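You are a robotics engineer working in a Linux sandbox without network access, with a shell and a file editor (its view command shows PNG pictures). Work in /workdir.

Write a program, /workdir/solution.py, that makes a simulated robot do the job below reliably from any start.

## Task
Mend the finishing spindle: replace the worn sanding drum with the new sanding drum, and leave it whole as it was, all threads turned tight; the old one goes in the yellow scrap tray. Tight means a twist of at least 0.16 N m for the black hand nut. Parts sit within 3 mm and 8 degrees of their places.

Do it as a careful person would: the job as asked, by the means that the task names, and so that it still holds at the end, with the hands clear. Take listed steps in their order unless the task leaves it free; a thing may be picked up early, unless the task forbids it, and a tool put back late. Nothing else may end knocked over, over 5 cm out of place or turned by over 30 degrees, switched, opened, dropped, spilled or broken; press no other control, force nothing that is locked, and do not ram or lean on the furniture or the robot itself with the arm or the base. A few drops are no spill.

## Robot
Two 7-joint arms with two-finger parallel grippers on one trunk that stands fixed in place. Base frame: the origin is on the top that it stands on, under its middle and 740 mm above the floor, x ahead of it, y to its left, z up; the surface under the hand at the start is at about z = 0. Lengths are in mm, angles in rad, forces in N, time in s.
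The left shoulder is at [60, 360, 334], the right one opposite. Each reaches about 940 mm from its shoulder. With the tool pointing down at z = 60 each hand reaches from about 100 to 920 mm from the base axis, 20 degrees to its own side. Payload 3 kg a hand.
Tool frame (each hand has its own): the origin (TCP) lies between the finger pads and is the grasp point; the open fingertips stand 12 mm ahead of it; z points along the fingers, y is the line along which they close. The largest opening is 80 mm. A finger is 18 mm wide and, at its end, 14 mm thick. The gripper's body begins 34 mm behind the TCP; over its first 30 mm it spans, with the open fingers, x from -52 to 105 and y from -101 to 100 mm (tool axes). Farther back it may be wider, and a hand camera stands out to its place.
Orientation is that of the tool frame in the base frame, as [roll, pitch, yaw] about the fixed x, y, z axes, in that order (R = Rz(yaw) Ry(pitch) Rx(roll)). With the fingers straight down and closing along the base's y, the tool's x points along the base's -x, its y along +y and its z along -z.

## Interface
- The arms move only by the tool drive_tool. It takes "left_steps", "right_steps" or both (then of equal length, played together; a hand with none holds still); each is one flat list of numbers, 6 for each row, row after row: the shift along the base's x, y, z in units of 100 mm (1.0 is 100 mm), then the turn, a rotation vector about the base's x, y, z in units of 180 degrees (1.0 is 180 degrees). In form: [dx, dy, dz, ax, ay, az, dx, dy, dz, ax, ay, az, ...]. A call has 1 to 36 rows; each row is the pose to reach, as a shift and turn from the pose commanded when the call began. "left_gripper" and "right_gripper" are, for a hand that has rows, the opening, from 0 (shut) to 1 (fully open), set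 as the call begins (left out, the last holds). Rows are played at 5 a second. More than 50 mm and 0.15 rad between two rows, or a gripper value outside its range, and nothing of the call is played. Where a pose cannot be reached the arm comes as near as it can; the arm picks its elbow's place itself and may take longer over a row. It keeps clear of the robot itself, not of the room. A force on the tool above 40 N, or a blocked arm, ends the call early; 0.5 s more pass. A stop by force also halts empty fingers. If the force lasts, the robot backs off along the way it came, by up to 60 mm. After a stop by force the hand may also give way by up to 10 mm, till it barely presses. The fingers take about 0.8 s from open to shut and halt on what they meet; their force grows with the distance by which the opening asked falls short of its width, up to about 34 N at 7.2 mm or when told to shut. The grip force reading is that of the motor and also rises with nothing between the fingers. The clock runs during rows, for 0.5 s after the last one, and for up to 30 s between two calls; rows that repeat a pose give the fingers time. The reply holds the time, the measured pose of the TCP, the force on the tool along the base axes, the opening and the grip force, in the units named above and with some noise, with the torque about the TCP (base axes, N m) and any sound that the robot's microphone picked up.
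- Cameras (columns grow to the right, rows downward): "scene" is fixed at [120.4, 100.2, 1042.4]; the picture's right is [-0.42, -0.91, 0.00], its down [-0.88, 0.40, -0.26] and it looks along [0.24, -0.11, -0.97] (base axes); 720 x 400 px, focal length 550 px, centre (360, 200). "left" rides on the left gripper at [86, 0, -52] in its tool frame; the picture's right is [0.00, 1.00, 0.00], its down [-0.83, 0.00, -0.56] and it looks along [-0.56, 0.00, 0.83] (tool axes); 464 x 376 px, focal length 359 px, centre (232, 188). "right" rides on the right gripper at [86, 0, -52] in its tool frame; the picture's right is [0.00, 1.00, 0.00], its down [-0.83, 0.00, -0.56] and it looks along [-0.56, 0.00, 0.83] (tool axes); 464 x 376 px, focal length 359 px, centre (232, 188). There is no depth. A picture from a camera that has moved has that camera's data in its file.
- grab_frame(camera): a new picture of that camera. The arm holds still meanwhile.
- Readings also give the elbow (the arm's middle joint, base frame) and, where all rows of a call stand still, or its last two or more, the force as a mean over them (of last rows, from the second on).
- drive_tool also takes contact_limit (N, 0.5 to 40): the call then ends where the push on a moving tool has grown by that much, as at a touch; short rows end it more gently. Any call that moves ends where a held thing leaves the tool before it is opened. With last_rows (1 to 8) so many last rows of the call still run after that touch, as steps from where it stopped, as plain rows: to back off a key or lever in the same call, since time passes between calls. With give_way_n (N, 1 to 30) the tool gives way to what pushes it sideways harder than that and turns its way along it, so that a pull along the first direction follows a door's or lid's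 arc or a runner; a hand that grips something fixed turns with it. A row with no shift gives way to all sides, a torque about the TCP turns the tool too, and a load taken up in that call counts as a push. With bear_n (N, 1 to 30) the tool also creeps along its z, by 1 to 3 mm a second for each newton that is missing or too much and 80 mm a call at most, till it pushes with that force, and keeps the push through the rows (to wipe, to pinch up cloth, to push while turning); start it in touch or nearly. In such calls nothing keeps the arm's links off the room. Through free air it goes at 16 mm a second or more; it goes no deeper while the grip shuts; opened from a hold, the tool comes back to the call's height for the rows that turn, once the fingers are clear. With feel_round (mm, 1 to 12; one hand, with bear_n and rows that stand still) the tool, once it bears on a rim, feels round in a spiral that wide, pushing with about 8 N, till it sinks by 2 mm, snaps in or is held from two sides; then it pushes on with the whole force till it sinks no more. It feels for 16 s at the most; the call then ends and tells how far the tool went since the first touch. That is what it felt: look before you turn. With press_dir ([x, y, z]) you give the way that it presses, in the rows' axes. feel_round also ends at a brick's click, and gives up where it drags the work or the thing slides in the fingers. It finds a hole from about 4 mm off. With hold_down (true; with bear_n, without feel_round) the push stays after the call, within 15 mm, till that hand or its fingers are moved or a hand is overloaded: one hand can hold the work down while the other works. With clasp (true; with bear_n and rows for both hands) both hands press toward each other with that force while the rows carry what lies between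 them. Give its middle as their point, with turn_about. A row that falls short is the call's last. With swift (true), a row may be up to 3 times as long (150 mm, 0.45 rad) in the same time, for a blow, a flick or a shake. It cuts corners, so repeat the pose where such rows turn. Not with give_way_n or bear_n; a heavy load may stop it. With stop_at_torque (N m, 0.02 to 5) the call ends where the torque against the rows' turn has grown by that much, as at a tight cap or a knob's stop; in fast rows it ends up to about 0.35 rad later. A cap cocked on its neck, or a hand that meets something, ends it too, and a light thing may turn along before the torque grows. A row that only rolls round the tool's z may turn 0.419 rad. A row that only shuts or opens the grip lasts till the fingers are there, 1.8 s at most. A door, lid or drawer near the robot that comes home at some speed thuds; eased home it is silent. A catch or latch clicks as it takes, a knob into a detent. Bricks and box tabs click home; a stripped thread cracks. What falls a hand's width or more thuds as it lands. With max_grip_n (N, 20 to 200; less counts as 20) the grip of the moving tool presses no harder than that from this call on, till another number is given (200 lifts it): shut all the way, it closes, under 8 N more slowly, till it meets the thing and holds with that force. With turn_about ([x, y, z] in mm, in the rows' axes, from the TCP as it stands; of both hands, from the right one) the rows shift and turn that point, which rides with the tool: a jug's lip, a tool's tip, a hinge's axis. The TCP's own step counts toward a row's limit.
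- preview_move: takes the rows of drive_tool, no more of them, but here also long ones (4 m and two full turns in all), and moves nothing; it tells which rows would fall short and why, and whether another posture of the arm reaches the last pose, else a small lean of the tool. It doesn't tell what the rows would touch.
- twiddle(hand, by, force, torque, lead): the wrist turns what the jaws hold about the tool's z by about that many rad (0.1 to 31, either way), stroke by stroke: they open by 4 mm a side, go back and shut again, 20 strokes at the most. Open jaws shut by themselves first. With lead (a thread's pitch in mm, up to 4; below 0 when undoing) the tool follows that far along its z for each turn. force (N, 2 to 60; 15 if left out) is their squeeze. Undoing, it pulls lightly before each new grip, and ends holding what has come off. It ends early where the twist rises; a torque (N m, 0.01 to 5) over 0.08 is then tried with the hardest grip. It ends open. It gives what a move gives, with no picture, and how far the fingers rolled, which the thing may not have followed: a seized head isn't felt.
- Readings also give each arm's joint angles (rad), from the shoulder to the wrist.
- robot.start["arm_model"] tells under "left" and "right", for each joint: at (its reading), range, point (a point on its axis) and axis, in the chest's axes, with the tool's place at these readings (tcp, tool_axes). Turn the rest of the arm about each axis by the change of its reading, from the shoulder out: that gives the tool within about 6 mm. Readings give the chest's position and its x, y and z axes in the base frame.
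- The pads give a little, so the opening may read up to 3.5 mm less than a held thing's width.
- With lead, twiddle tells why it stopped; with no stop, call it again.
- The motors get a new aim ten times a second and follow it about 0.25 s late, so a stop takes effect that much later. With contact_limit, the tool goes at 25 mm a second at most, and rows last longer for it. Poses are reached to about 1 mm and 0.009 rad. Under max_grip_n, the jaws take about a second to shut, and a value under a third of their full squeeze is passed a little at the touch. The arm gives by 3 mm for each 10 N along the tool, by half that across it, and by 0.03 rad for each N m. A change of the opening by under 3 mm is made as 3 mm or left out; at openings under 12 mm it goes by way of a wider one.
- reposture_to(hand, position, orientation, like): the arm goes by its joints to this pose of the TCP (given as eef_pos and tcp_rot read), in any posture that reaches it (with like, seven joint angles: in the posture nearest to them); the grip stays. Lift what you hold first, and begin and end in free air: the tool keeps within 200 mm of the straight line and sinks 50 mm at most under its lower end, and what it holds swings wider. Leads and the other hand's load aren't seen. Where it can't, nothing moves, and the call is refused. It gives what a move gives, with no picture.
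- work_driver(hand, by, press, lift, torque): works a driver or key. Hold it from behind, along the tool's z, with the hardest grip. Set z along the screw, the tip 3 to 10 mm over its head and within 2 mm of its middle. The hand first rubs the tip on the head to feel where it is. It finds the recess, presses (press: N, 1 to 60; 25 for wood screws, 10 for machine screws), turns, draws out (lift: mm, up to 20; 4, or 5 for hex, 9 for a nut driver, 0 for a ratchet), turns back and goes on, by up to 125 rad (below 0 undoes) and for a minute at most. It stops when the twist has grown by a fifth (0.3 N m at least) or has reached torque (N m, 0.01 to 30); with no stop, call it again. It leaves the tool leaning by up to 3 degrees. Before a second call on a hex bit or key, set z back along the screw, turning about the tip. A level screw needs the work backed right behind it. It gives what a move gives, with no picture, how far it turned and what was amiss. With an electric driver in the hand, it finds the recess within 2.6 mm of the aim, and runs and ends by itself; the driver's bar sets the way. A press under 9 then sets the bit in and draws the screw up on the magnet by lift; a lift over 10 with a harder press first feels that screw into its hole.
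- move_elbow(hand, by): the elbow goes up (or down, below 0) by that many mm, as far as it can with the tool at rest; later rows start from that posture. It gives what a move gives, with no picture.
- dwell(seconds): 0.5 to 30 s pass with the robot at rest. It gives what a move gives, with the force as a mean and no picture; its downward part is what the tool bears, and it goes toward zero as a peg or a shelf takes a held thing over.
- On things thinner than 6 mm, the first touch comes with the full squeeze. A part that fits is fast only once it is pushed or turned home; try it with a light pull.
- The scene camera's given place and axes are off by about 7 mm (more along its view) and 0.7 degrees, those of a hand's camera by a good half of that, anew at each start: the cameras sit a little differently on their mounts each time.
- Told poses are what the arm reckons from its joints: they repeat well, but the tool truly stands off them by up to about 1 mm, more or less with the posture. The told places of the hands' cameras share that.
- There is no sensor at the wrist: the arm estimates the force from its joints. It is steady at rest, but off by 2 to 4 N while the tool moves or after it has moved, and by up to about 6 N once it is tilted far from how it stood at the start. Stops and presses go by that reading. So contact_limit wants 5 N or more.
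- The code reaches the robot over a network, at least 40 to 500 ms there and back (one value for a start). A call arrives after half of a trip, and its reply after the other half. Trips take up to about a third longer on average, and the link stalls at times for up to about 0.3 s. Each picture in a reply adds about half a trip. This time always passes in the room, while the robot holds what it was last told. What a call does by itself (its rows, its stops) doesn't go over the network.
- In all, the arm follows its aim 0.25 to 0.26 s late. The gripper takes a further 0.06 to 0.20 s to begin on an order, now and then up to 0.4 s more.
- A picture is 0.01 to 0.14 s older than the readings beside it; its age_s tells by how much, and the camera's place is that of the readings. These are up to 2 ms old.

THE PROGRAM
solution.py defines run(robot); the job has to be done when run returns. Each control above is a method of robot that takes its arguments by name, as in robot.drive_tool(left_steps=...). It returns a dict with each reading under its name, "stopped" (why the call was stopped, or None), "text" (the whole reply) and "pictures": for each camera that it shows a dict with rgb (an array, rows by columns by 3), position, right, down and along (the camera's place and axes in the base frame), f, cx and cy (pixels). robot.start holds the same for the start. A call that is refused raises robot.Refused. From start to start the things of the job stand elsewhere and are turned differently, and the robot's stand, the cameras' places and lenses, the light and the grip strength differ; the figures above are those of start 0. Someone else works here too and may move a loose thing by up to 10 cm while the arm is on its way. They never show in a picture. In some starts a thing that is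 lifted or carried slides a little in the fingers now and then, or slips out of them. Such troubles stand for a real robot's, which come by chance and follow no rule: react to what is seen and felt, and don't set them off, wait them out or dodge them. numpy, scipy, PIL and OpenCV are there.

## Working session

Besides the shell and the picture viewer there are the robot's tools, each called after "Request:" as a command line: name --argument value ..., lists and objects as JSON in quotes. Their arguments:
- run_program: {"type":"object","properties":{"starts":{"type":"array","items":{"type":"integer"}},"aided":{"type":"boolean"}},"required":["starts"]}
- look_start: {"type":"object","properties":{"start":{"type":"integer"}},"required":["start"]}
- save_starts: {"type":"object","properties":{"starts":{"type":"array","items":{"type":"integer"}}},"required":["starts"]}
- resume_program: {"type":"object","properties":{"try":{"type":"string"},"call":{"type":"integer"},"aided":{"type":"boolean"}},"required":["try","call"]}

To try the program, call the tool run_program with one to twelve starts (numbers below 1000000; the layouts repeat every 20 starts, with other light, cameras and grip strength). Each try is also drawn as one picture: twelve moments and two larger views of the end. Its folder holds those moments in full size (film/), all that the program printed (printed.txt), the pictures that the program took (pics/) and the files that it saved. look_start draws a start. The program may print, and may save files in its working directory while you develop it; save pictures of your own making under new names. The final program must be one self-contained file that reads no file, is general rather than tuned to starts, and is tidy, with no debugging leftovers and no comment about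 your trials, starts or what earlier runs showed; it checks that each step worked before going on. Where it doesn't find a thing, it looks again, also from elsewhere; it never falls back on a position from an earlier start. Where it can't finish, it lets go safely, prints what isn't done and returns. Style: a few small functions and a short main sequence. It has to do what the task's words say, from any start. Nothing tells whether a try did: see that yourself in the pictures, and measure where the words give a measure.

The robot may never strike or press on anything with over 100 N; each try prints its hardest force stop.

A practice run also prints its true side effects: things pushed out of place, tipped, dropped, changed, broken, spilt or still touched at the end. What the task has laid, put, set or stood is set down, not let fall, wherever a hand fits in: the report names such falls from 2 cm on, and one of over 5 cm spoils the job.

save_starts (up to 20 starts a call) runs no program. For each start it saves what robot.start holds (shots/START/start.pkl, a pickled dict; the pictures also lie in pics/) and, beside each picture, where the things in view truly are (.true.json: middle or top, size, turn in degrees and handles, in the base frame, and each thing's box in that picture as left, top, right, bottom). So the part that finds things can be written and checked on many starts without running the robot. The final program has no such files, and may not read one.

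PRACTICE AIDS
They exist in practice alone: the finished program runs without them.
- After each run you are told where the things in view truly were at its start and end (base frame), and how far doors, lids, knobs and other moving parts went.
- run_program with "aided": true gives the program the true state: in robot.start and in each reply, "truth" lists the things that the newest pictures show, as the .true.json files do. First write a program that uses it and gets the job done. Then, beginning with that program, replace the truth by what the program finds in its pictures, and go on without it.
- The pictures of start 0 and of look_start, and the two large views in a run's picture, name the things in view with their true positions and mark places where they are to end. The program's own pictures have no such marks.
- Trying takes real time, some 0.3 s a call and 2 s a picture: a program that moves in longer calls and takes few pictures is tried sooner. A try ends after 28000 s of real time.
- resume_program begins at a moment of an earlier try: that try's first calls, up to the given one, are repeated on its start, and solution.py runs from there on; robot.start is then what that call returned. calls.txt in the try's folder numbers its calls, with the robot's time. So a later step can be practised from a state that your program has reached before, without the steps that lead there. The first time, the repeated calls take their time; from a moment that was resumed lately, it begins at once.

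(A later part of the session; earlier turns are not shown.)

View /workdir/tmp/sc0.png

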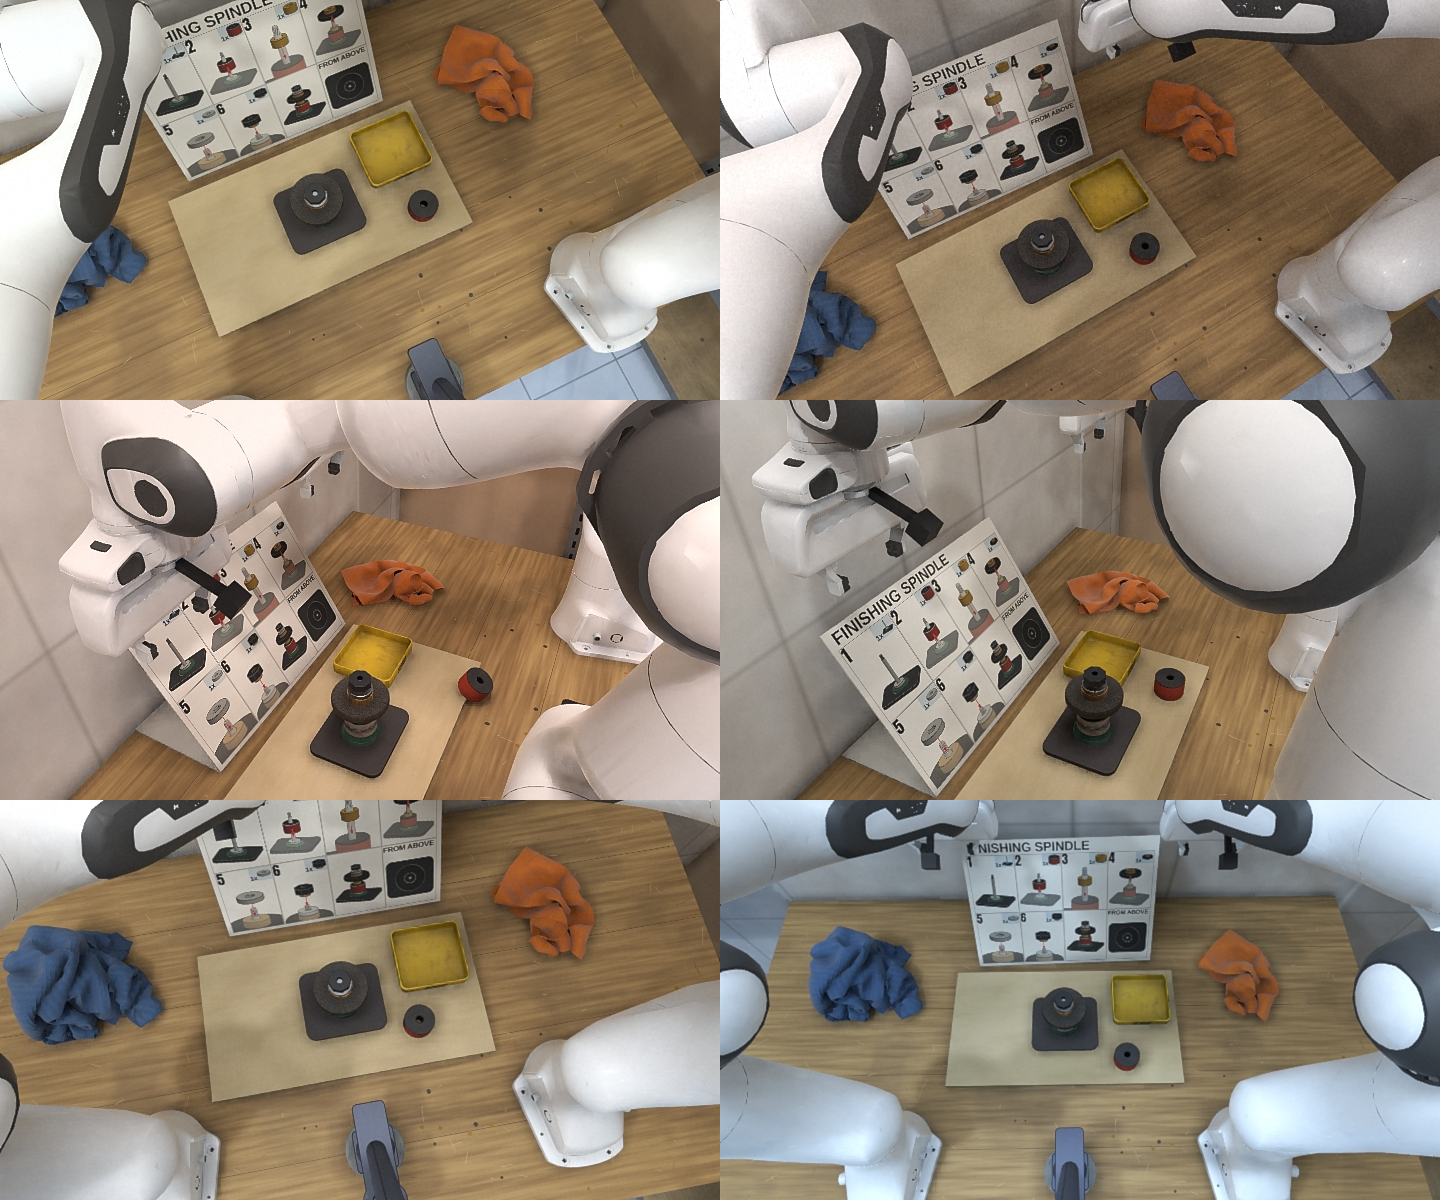

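View /workdir/tmp/sc6.png

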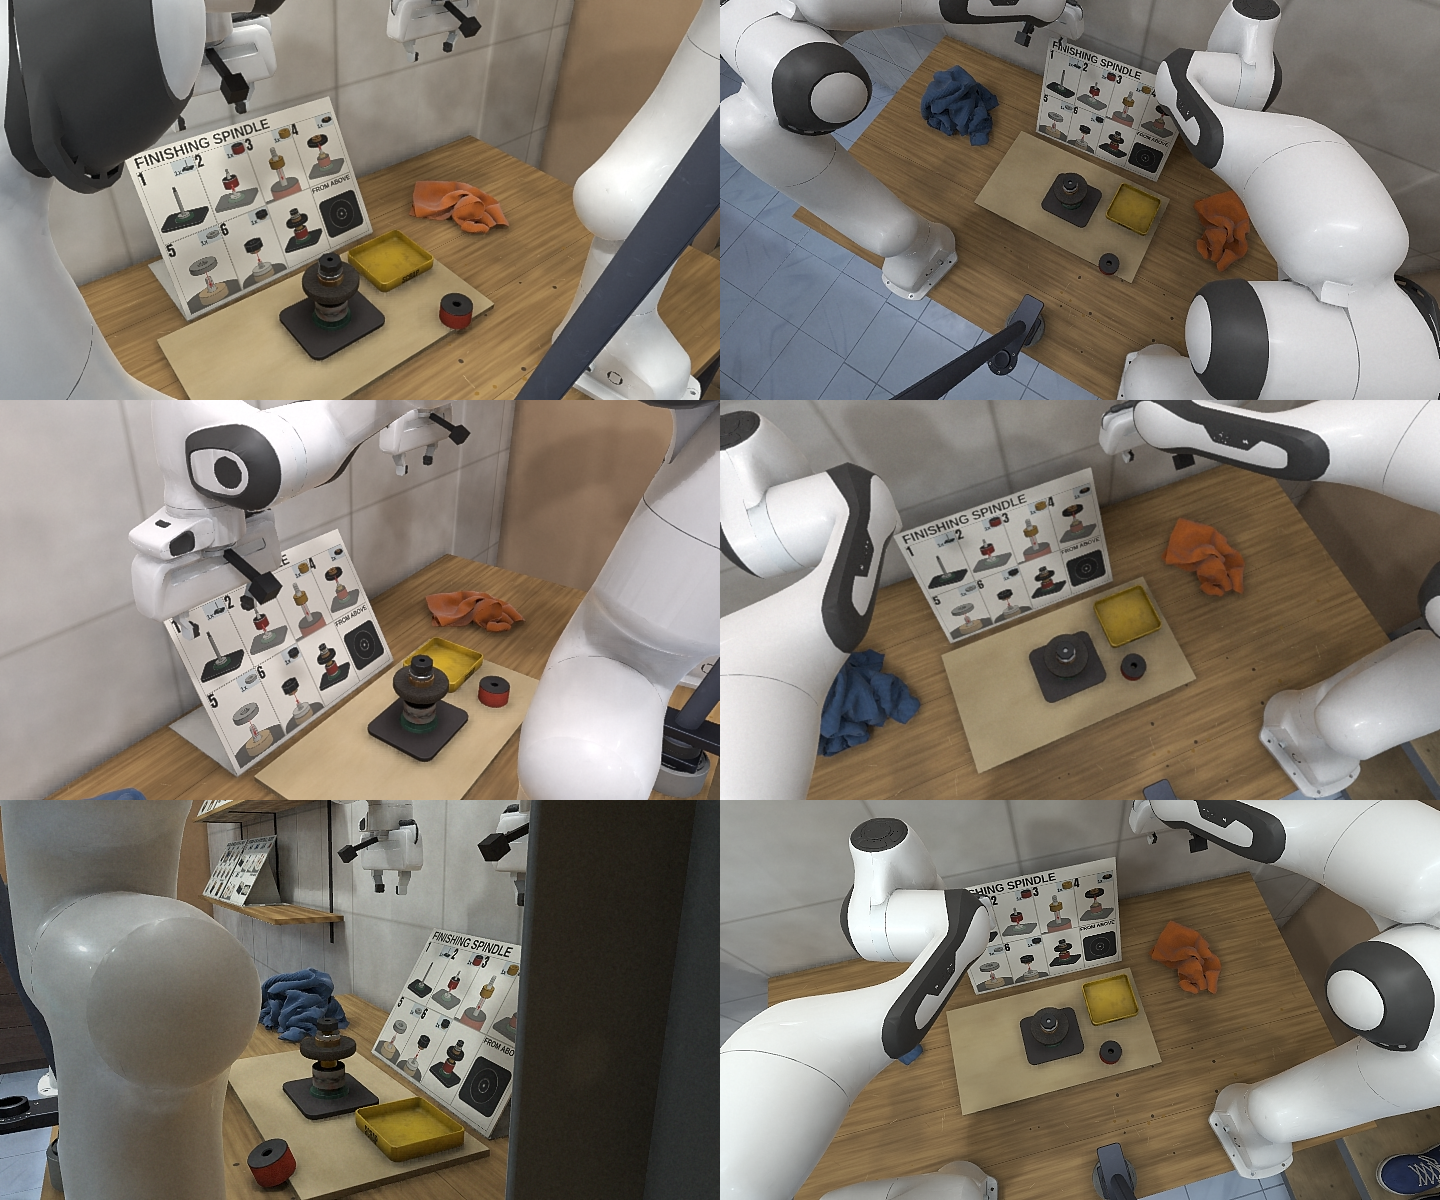

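View /workdir/tmp/sc12.png

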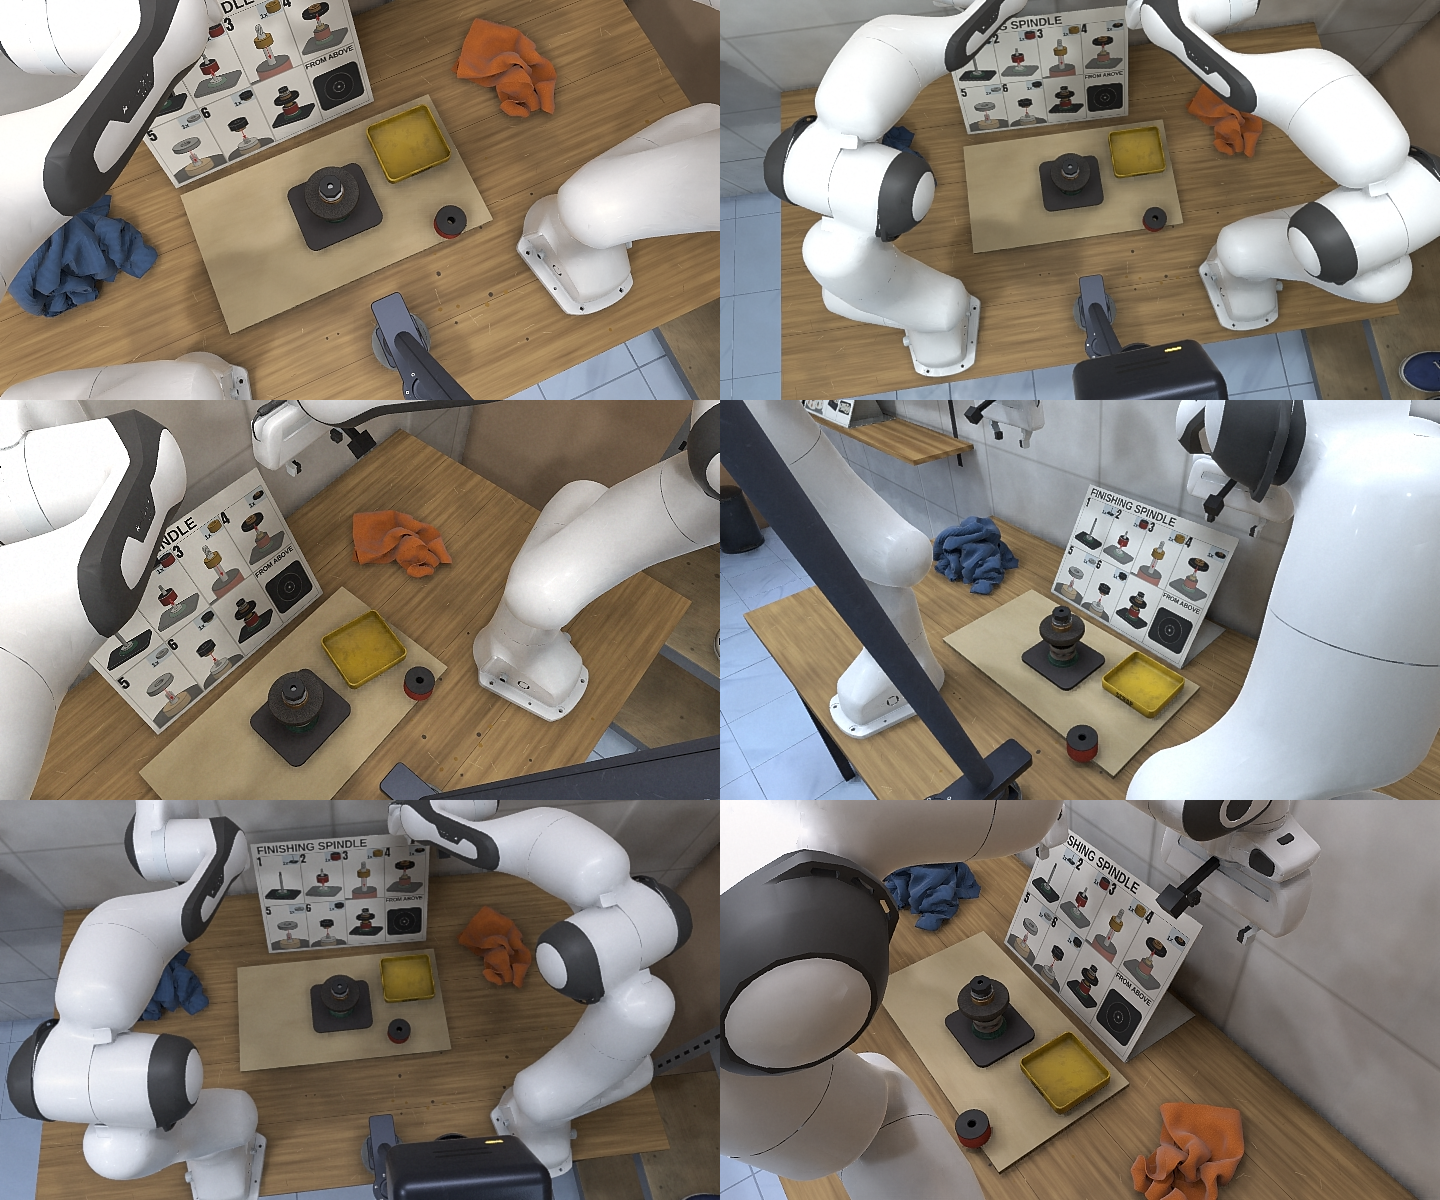

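```bash
cd /workdir; python3 -c "
import json,pickle
for i in range(20):
    T={}
    for c in ['scene','left','right']:
        for t in json.load(open(f'shots/{i}/pics/000_{c}.true.json'))['things']: T[t['name']]=t
    s=pickle.load(open(f'shots/{i}/start.pkl','rb'))
    print(i,s['pictures']['scene']['position'],s['left_eef_pos'],s['right_eef_pos'],s['chest position'])
    for n,t in T.items():
        if 'cloth' in n or 'shirt' in n or n=='scrap tray': continue
        print('    ',n,t.get('centre',t.get('top')),t.get('size'),t.get('yaw'),t.get('foot_top_z'))
"
```

```text
0 [ 120.4  100.2 1042.4] [555.5, 263.7, 380.9] [581.1, -260.1, 394.6] [0.0, 0.1, 334.2]
     new sanding drum [296.0, -122.0, 29.0] [55.0, 55.0, 34.0] -14.0 [12.0, 46.0]
     polishing brush wheel [370.0, 60.0, 104.0] [95.0, 95.0, 36.0] -90.0 [86.0, 122.0]
     steel flange [370.0, 60.0, 126.0] [40.0, 40.0, 8.0] -90.0 [122.0, 130.0]
     black hand nut [370.0, 60.0, 141.0] [38.0, 38.0, 20.0] -90.0 [131.0, 151.0]
     spindle leaflet [630.0, 60.0, 133.0] [420.0, 193.0, 265.0] -90.0 [0.0, 265.0]
     yellow scrap tray [425.0, -115.0, 25.0] [130.0, 120.0, 26.0] -90.0 [12.0, 38.0]
1 [ 70.6 155.7 980.1] [567.6, 248.2, 351.8] [504.6, -198.7, 363.8] [-0.1, 0.0, 333.9]
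     new sanding drum [291.0, -114.0, 29.0] [55.0, 55.0, 34.0] -99.0 [12.0, 46.0]
     polishing brush wheel [370.0, 60.0, 104.0] [95.0, 95.0, 36.0] -90.0 [86.0, 122.0]
     steel flange [370.0, 60.0, 126.0] [40.0, 40.0, 8.0] -90.0 [122.0, 130.0]
     black hand nut [370.0, 60.0, 141.0] [38.0, 38.0, 20.0] -90.0 [131.0, 151.0]
     spindle leaflet [636.0, 65.0, 133.0] [420.0, 193.0, 265.0] -92.0 [0.0, 265.0]
     yellow scrap tray [425.0, -115.0, 25.0] [130.0, 120.0, 26.0] -90.0 [12.0, 38.0]
     spindle stand [370.0, 60.0, 77.0] [150.0, 130.0, 130.0] -90.0 [12.0, 142.0]
     spindle board [370.0, 60.0, 6.0] [520.0, 280.0, 12.0] -90.0 [0.0, 12.0]
2 [103.4 653.5 774.5] [507.7, 310.9, 366.4] [524.7, -72.6, 380.6] [-0.0, 0.1, 334.2]
     new sanding drum [222.0, -72.0, 27.0] [55.0, 55.0, 34.0] 106.0 [-4.0, 57.0]
     polishing brush wheel [370.0, 110.0, 104.0] [95.0, 95.0, 36.0] -90.0 [86.0, 122.0]
     steel flange [370.0, 110.0, 126.0] [40.0, 40.0, 8.0] -90.0 [122.0, 130.0]
     black hand nut [370.0, 110.0, 141.0] [38.0, 38.0, 20.0] -90.0 [131.0, 151.0]
     worn sanding drum [370.0, 110.0, 55.0] [55.0, 55.0, 34.0] -90.0 [38.0, 72.0]
     spindle leaflet [634.0, 56.0, 133.0] [420.0, 193.0, 265.0] -92.0 [0.0, 265.0]
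     yellow scrap tray [425.0, -65.0, 25.0] [130.0, 120.0, 26.0] -90.0 [12.0, 38.0]
     spindle stand [370.0, 110.0, 77.0] [150.0, 130.0, 130.0] -90.0 [12.0, 142.0]
     spindle board [370.0, 110.0, 6.0] [520.0, 280.0, 12.0] -90.0 [0.0, 12.0]
3 [126.3 613.9 729.8] [576.9, 210.4, 404.6] [544.9, -360.8, 391.3] [-0.0, -0.1, 333.9]
     new sanding drum [284.0, -148.0, 29.0] [55.0, 55.0, 34.0] 69.0 [12.0, 46.0]
     polishing brush wheel [370.0, 10.0, 104.0] [95.0, 95.0, 36.0] -90.0 [86.0, 122.0]
     steel flange [370.0, 10.0, 126.0] [40.0, 40.0, 8.0] -90.0 [122.0, 130.0]
     black hand nut [370.0, 10.0, 141.0] [38.0, 38.0, 20.0] -90.0 [131.0, 151.0]
     worn sanding drum [370.0, 10.0, 55.0] [55.0, 55.0, 34.0] -90.0 [38.0, 72.0]
     spindle leaflet [635.0, 10.0, 133.0] [420.0, 193.0, 265.0] -91.0 [0.0, 265.0]
     yellow scrap tray [425.0, -165.0, 25.0] [130.0, 120.0, 26.0] -90.0 [12.0, 38.0]
4 [  8.   16.3 964.2] [510.8, 121.9, 315.4] [508.2, -225.3, 312.2] [-0.1, -0.1, 334.0]
     new sanding drum [205.0, -120.0, 29.0] [55.0, 55.0, 34.0] 142.0 [12.0, 46.0]
     polishing brush wheel [270.0, 10.0, 104.0] [95.0, 95.0, 36.0] -90.0 [86.0, 122.0]
     steel flange [270.0, 10.0, 126.0] [40.0, 40.0, 8.0] -90.0 [122.0, 130.0]
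     black hand nut [270.0, 10.0, 141.0] [38.0, 38.0, 20.0] -90.0 [131.0, 151.0]
     spindle leaflet [539.0, -6.0, 133.0] [420.0, 193.0, 265.0] -90.0 [0.0, 265.0]
     yellow scrap tray [325.0, -165.0, 25.0] [130.0, 120.0, 26.0] -90.0 [12.0, 38.0]
     spindle stand [270.0, 10.0, 77.0] [150.0, 130.0, 130.0] -90.0 [12.0, 142.0]
     spindle board [270.0, 10.0, 6.0] [520.0, 280.0, 12.0] -90.0 [0.0, 12.0]
5 [-71.7 -11.  974. ] [546.7, 221.4, 334.0] [543.1, -269.3, 331.6] [0.0, -0.1, 334.2]
     new sanding drum [235.0, -125.0, 29.0] [55.0, 55.0, 34.0] -90.0 [12.0, 46.0]
     polishing brush wheel [320.0, 10.0, 104.0] [95.0, 95.0, 36.0] -90.0 [86.0, 122.0]
     steel flange [320.0, 10.0, 126.0] [40.0, 40.0, 8.0] -90.0 [122.0, 130.0]
     black hand nut [320.0, 10.0, 141.0] [38.0, 38.0, 20.0] -90.0 [131.0, 151.0]
     spindle leaflet [583.0, 12.0, 133.0] [420.0, 193.0, 265.0] -88.0 [0.0, 265.0]
     yellow scrap tray [375.0, -165.0, 25.0] [130.0, 120.0, 26.0] -90.0 [12.0, 38.0]
     spindle stand [320.0, 10.0, 77.0] [150.0, 130.0, 130.0] -90.0 [12.0, 142.0]
6 [-199.5  324.7  724.8] [478.8, 76.3, 396.6] [552.7, -406.7, 369.0] [-0.0, -0.0, 334.0]
     new sanding drum [248.0, -217.0, 29.0] [55.0, 55.0, 34.0] -123.0 [12.0, 46.0]
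     polishing brush wheel [370.0, -40.0, 104.0] [95.0, 95.0, 36.0] -90.0 [86.0, 122.0]
     steel flange [370.0, -40.0, 126.0] [40.0, 40.0, 8.0] -90.0 [122.0, 130.0]
     black hand nut [370.0, -40.0, 141.0] [38.0, 38.0, 20.0] -90.0 [131.0, 151.0]
     worn sanding drum [370.0, -40.0, 55.0] [55.0, 55.0, 34.0] -90.0 [38.0, 72.0]
     spindle leaflet [628.0, -48.0, 133.0] [420.0, 193.0, 265.0] -89.0 [0.0, 265.0]
     spindle stand [370.0, -40.0, 77.0] [150.0, 130.0, 130.0] -90.0 [12.0, 142.0]
     yellow scrap tray [425.0, -215.0, 25.0] [130.0, 120.0, 26.0] -90.0 [12.0, 38.0]
     spindle board [370.0, -40.0, 6.0] [520.0, 280.0, 12.0] -90.0 [0.0, 12.0]
7 [  57.4 -140.3  994.8] [634.7, 262.6, 320.1] [577.9, -160.1, 326.3] [0.2, -0.1, 334.0]
     new sanding drum [246.0, -122.0, 29.0] [55.0, 55.0, 34.0] -86.0 [12.0, 46.0]
     polishing brush wheel [370.0, 60.0, 104.0] [95.0, 95.0, 36.0] -90.0 [86.0, 122.0]
     steel flange [370.0, 60.0, 126.0] [40.0, 40.0, 8.0] -90.0 [122.0, 130.0]
     black hand nut [370.0, 60.0, 141.0] [38.0, 38.0, 20.0] -90.0 [131.0, 151.0]
     spindle leaflet [634.0, 72.0, 133.0] [420.0, 193.0, 265.0] -88.0 [0.0, 265.0]
     yellow scrap tray [425.0, -115.0, 25.0] [130.0, 120.0, 26.0] -90.0 [12.0, 38.0]
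     spindle stand [370.0, 60.0, 77.0] [150.0, 130.0, 130.0] -90.0 [12.0, 142.0]
     spindle board [370.0, 60.0, 6.0] [520.0, 280.0, 12.0] -90.0 [0.0, 12.0]
8 [-23.4 821.1 659.2] [507.9, 440.0, 315.1] [569.0, -105.6, 392.8] [0.1, 0.1, 333.9]
     new sanding drum [301.0, 10.0, 29.0] [55.0, 55.0, 34.0] 50.0 [12.0, 46.0]
     polishing brush wheel [370.0, 160.0, 104.0] [95.0, 95.0, 36.0] -90.0 [86.0, 122.0]
     steel flange [370.0, 160.0, 126.0] [40.0, 40.0, 8.0] -90.0 [122.0, 130.0]
     black hand nut [370.0, 160.0, 141.0] [38.0, 38.0, 20.0] -90.0 [131.0, 151.0]
     worn sanding drum [370.0, 160.0, 55.0] [55.0, 55.0, 34.0] -90.0 [38.0, 72.0]
     spindle leaflet [628.0, 220.0, 133.0] [420.0, 193.0, 265.0] -91.0 [0.0, 265.0]
     yellow scrap tray [425.0, -15.0, 25.0] [130.0, 120.0, 26.0] -90.0 [12.0, 38.0]
     spindle stand [370.0, 160.0, 77.0] [150.0, 130.0, 130.0] -90.0 [12.0, 142.0]
     spindle board [370.0, 160.0, 6.0] [520.0, 280.0, 12.0] -90.0 [0.0, 12.0]
9 [ 107.5  135.7 1043.8] [589.0, 341.0, 381.5] [594.4, -208.9, 383.5] [-0.0, -0.2, 334.1]
     new sanding drum [307.0, -75.0, 29.0] [55.0, 55.0, 34.0] 18.0 [12.0, 46.0]
     polishing brush wheel [370.0, 60.0, 104.0] [95.0, 95.0, 36.0] -90.0 [86.0, 122.0]
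     steel flange [370.0, 60.0, 126.0] [40.0, 40.0, 8.0] -90.0 [122.0, 130.0]
     black hand nut [370.0, 60.0, 141.0] [38.0, 38.0, 20.0] -90.0 [131.0, 151.0]
     spindle leaflet [627.0, 82.0, 133.0] [420.0, 193.0, 265.0] -90.0 [0.0, 265.0]
     yellow scrap tray [425.0, -115.0, 25.0] [130.0, 120.0, 26.0] -90.0 [12.0, 38.0]
10 [  49.3 -769.7  399.3] [581.0, 238.4, 354.6] [586.3, -195.0, 355.9] [0.1, -0.0, 334.0]
     new sanding drum [216.0, -122.0, 25.0] [55.0, 55.0, 34.0] -139.0 [-4.0, 54.0]
     brass spacer [370.0, 60.0, 79.0] [28.0, 28.0, 14.0] -90.0 [72.0, 86.0]
     polishing brush wheel [370.0, 60.0, 104.0] [95.0, 95.0, 36.0] -90.0 [86.0, 122.0]
     steel flange [370.0, 60.0, 126.0] [40.0, 40.0, 8.0] -90.0 [122.0, 130.0]
     black hand nut [370.0, 60.0, 141.0] [38.0, 38.0, 20.0] -90.0 [131.0, 151.0]
     worn sanding drum [370.0, 60.0, 55.0] [55.0, 55.0, 34.0] -90.0 [38.0, 72.0]
     spindle leaflet [637.0, 44.0, 133.0] [420.0, 193.0, 265.0] -92.0 [0.0, 265.0]
     yellow scrap tray [425.0, -115.0, 25.0] [130.0, 120.0, 26.0] -90.0 [12.0, 38.0]
     spindle stand [370.0, 60.0, 77.0] [150.0, 130.0, 130.0] -90.0 [12.0, 142.0]
     spindle board [370.0, 60.0, 6.0] [520.0, 280.0, 12.0] -90.0 [0.0, 12.0]
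11 [  84.7   65.1 1031.5] [501.6, 211.4, 357.2] [634.4, -288.4, 370.4] [-0.0, 0.1, 333.9]
     new sanding drum [285.0, -75.0, 29.0] [55.0, 55.0, 34.0] -90.0 [12.0, 46.0]
     polishing brush wheel [370.0, 60.0, 104.0] [95.0, 95.0, 36.0] -90.0 [86.0, 122.0]
     steel flange [370.0, 60.0, 126.0] [40.0, 40.0, 8.0] -90.0 [122.0, 130.0]
     black hand nut [370.0, 60.0, 141.0] [38.0, 38.0, 20.0] -90.0 [131.0, 151.0]
     spindle leaflet [635.0, 24.0, 133.0] [420.0, 193.0, 265.0] -90.0 [0.0, 265.0]
     spindle stand [370.0, 60.0, 77.0] [150.0, 130.0, 130.0] -90.0 [12.0, 142.0]
     spindle board [370.0, 60.0, 6.0] [520.0, 280.0, 12.0] -90.0 [0.0, 12.0]
     yellow scrap tray [425.0, -115.0, 25.0] [130.0, 120.0, 26.0] -90.0 [12.0, 38.0]
12 [  -1.2   63.3 1021.4] [458.0, 160.8, 371.6] [468.4, -217.7, 387.6] [-0.0, 0.2, 334.0]
     new sanding drum [155.0, -170.0, 29.0] [55.0, 55.0, 34.0] 162.0 [12.0, 46.0]
     polishing brush wheel [270.0, 10.0, 104.0] [95.0, 95.0, 36.0] -90.0 [86.0, 122.0]
     steel flange [270.0, 10.0, 126.0] [40.0, 40.0, 8.0] -90.0 [122.0, 130.0]
     black hand nut [270.0, 10.0, 141.0] [38.0, 38.0, 20.0] -90.0 [131.0, 151.0]
     spindle leaflet [532.0, 66.0, 133.0] [420.0, 193.0, 265.0] -88.0 [0.0, 265.0]
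     yellow scrap tray [325.0, -165.0, 25.0] [130.0, 120.0, 26.0] -90.0 [12.0, 38.0]
     spindle stand [270.0, 10.0, 77.0] [150.0, 130.0, 130.0] -90.0 [12.0, 142.0]
     spindle board [270.0, 10.0, 6.0] [520.0, 280.0, 12.0] -90.0 [0.0, 12.0]
13 [ -86.8   39.2 1338.1] [617.9, 132.3, 354.9] [484.3, -222.9, 403.8] [-0.1, -0.0, 334.0]
     new sanding drum [196.0, -178.0, 29.0] [55.0, 55.0, 34.0] 5.0 [12.0, 46.0]
     polishing brush wheel [320.0, 10.0, 104.0] [95.0, 95.0, 36.0] -90.0 [86.0, 122.0]
     steel flange [320.0, 10.0, 126.0] [40.0, 40.0, 8.0] -90.0 [122.0, 130.0]
     black hand nut [320.0, 10.0, 141.0] [38.0, 38.0, 20.0] -90.0 [131.0, 151.0]
     spindle leaflet [586.0, 44.0, 133.0] [420.0, 193.0, 265.0] -91.0 [0.0, 265.0]
     yellow scrap tray [375.0, -165.0, 25.0] [130.0, 120.0, 26.0] -90.0 [12.0, 38.0]
14 [-36.6 179.9 959.7] [477.2, 84.9, 401.1] [428.6, -227.4, 393.4] [-0.0, 0.0, 334.1]
     new sanding drum [147.0, -179.0, 29.0] [55.0, 55.0, 34.0] -101.0 [12.0, 46.0]
     polishing brush wheel [270.0, 10.0, 104.0] [95.0, 95.0, 36.0] -90.0 [86.0, 122.0]
     steel flange [270.0, 10.0, 126.0] [40.0, 40.0, 8.0] -90.0 [122.0, 130.0]
     black hand nut [270.0, 10.0, 141.0] [38.0, 38.0, 20.0] -90.0 [131.0, 151.0]
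     spindle leaflet [532.0, -6.0, 133.0] [420.0, 193.0, 265.0] -92.0 [0.0, 265.0]
     yellow scrap tray [273.0, -165.0, 25.0] [130.0, 120.0, 26.0] 75.0 [12.0, 38.0]
     spindle stand [270.0, 10.0, 77.0] [150.0, 130.0, 130.0] -90.0 [12.0, 142.0]
15 [-171.1 -360.2  699. ] [479.7, 475.7, 396.5] [595.0, -36.2, 312.3] [-0.0, 0.0, 334.0]
     new sanding drum [183.0, -25.0, 29.0] [55.0, 55.0, 34.0] 53.0 [12.0, 46.0]
     polishing brush wheel [320.0, 160.0, 104.0] [95.0, 95.0, 36.0] -90.0 [86.0, 122.0]
     steel flange [320.0, 160.0, 126.0] [40.0, 40.0, 8.0] -90.0 [122.0, 130.0]
     black hand nut [320.0, 160.0, 141.0] [38.0, 38.0, 20.0] -90.0 [131.0, 151.0]
     worn sanding drum [320.0, 160.0, 55.0] [55.0, 55.0, 34.0] -90.0 [38.0, 72.0]
     spindle leaflet [584.0, 169.0, 133.0] [420.0, 193.0, 265.0] -92.0 [0.0, 265.0]
     yellow scrap tray [375.0, -15.0, 25.0] [130.0, 120.0, 26.0] -90.0 [12.0, 38.0]
     spindle stand [320.0, 160.0, 77.0] [150.0, 130.0, 130.0] -90.0 [12.0, 142.0]
16 [-134.6   76.8 1307.8] [533.6, 312.2, 380.0] [635.1, -177.0, 315.4] [0.1, 0.0, 334.0]
     new sanding drum [285.0, -75.0, 29.0] [55.0, 55.0, 34.0] -90.0 [12.0, 46.0]
     polishing brush wheel [370.0, 60.0, 104.0] [95.0, 95.0, 36.0] -90.0 [86.0, 122.0]
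     steel flange [370.0, 60.0, 126.0] [40.0, 40.0, 8.0] -90.0 [122.0, 130.0]
     black hand nut [370.0, 60.0, 141.0] [38.0, 38.0, 20.0] -90.0 [131.0, 151.0]
     spindle leaflet [639.0, 24.0, 133.0] [420.0, 193.0, 265.0] -91.0 [0.0, 265.0]
     yellow scrap tray [425.0, -115.0, 25.0] [130.0, 120.0, 26.0] -90.0 [12.0, 38.0]
17 [  64.  -671.6  859.6] [483.8, 32.1, 341.0] [531.0, -351.1, 407.3] [-0.1, 0.0, 334.1]
     new sanding drum [184.0, -216.0, 29.0] [55.0, 55.0, 34.0] -35.0 [12.0, 46.0]
     polishing brush wheel [320.0, -40.0, 104.0] [95.0, 95.0, 36.0] -90.0 [86.0, 122.0]
     steel flange [320.0, -40.0, 126.0] [40.0, 40.0, 8.0] -90.0 [122.0, 130.0]
     black hand nut [320.0, -40.0, 141.0] [38.0, 38.0, 20.0] -90.0 [131.0, 151.0]
     worn sanding drum [320.0, -40.0, 55.0] [55.0, 55.0, 34.0] -90.0 [38.0, 72.0]
     spindle leaflet [578.0, -45.0, 133.0] [420.0, 193.0, 265.0] -89.0 [0.0, 265.0]
     spindle stand [320.0, -40.0, 77.0] [150.0, 130.0, 130.0] -90.0 [12.0, 142.0]
     spindle board [320.0, -40.0, 6.0] [520.0, 280.0, 12.0] -90.0 [0.0, 12.0]
     yellow scrap tray [375.0, -215.0, 25.0] [130.0, 120.0, 26.0] -90.0 [12.0, 38.0]
18 [  11.3  -64.2 1015.4] [534.0, 318.5, 320.9] [598.8, -234.5, 368.2] [-0.0, -0.0, 333.8]
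     new sanding drum [285.0, -75.0, 29.0] [55.0, 55.0, 34.0] -90.0 [12.0, 46.0]
     polishing brush wheel [370.0, 60.0, 104.0] [95.0, 95.0, 36.0] -90.0 [86.0, 122.0]
     steel flange [370.0, 60.0, 126.0] [40.0, 40.0, 8.0] -90.0 [122.0, 130.0]
     black hand nut [370.0, 60.0, 141.0] [38.0, 38.0, 20.0] -90.0 [131.0, 151.0]
     spindle leaflet [632.0, 27.0, 133.0] [420.0, 193.0, 265.0] -91.0 [0.0, 265.0]
     yellow scrap tray [425.0, -115.0, 25.0] [130.0, 120.0, 26.0] -90.0 [12.0, 38.0]
     spindle stand [370.0, 60.0, 77.0] [150.0, 130.0, 130.0] -90.0 [12.0, 142.0]
     spindle board [370.0, 60.0, 6.0] [520.0, 280.0, 12.0] -90.0 [0.0, 12.0]
19 [188.3 639.6 692.2] [575.2, 213.2, 384.2] [557.2, -318.8, 323.9] [0.1, -0.1, 334.1]
     new sanding drum [285.0, -125.0, 29.0] [55.0, 55.0, 34.0] -90.0 [12.0, 46.0]
     polishing brush wheel [370.0, 10.0, 104.0] [95.0, 95.0, 36.0] -90.0 [86.0, 122.0]
     steel flange [370.0, 10.0, 126.0] [40.0, 40.0, 8.0] -90.0 [122.0, 130.0]
     black hand nut [370.0, 10.0, 141.0] [38.0, 38.0, 20.0] -90.0 [131.0, 151.0]
     worn sanding drum [370.0, 10.0, 55.0] [55.0, 55.0, 34.0] -90.0 [38.0, 72.0]
     spindle leaflet [632.0, 29.0, 133.0] [420.0, 193.0, 265.0] -93.0 [0.0, 265.0]
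     yellow scrap tray [425.0, -165.0, 25.0] [130.0, 120.0, 26.0] -90.0 [12.0, 38.0]
```

```bash
cd /workdir; python3 -c "
from PIL import Image
W=Image.new('RGB',(1600,1000))
a=Image.open('shots/10/pics/000_scene.png').crop((230,200,430,400)).resize((800,800),Image.LANCZOS);W.paste(a,(0,0))
a=Image.open('shots/6/pics/000_scene.png').crop((120,90,380,350)).resize((800,800),Image.LANCZOS);W.paste(a,(800,0))
W.crop((0,0,1600,800)).save('tmp/z.png')
W=Image.new('RGB',(464*4,376*3))
k=0
for i in [0,2,4,6,8,15]:
  for c in ['left','right']:
    W.paste(Image.open(f'shots/{i}/pics/000_{c}.png').rotate(180),((k%4)*464,(k//4)*376));k+=1
W.save('tmp/h.png')
"; python3 -c "import numpy,scipy,cv2;print(numpy.__version__,scipy.__version__,cv2.__version__)"
```

```text
2.3.5 1.16.1 4.12.0
```

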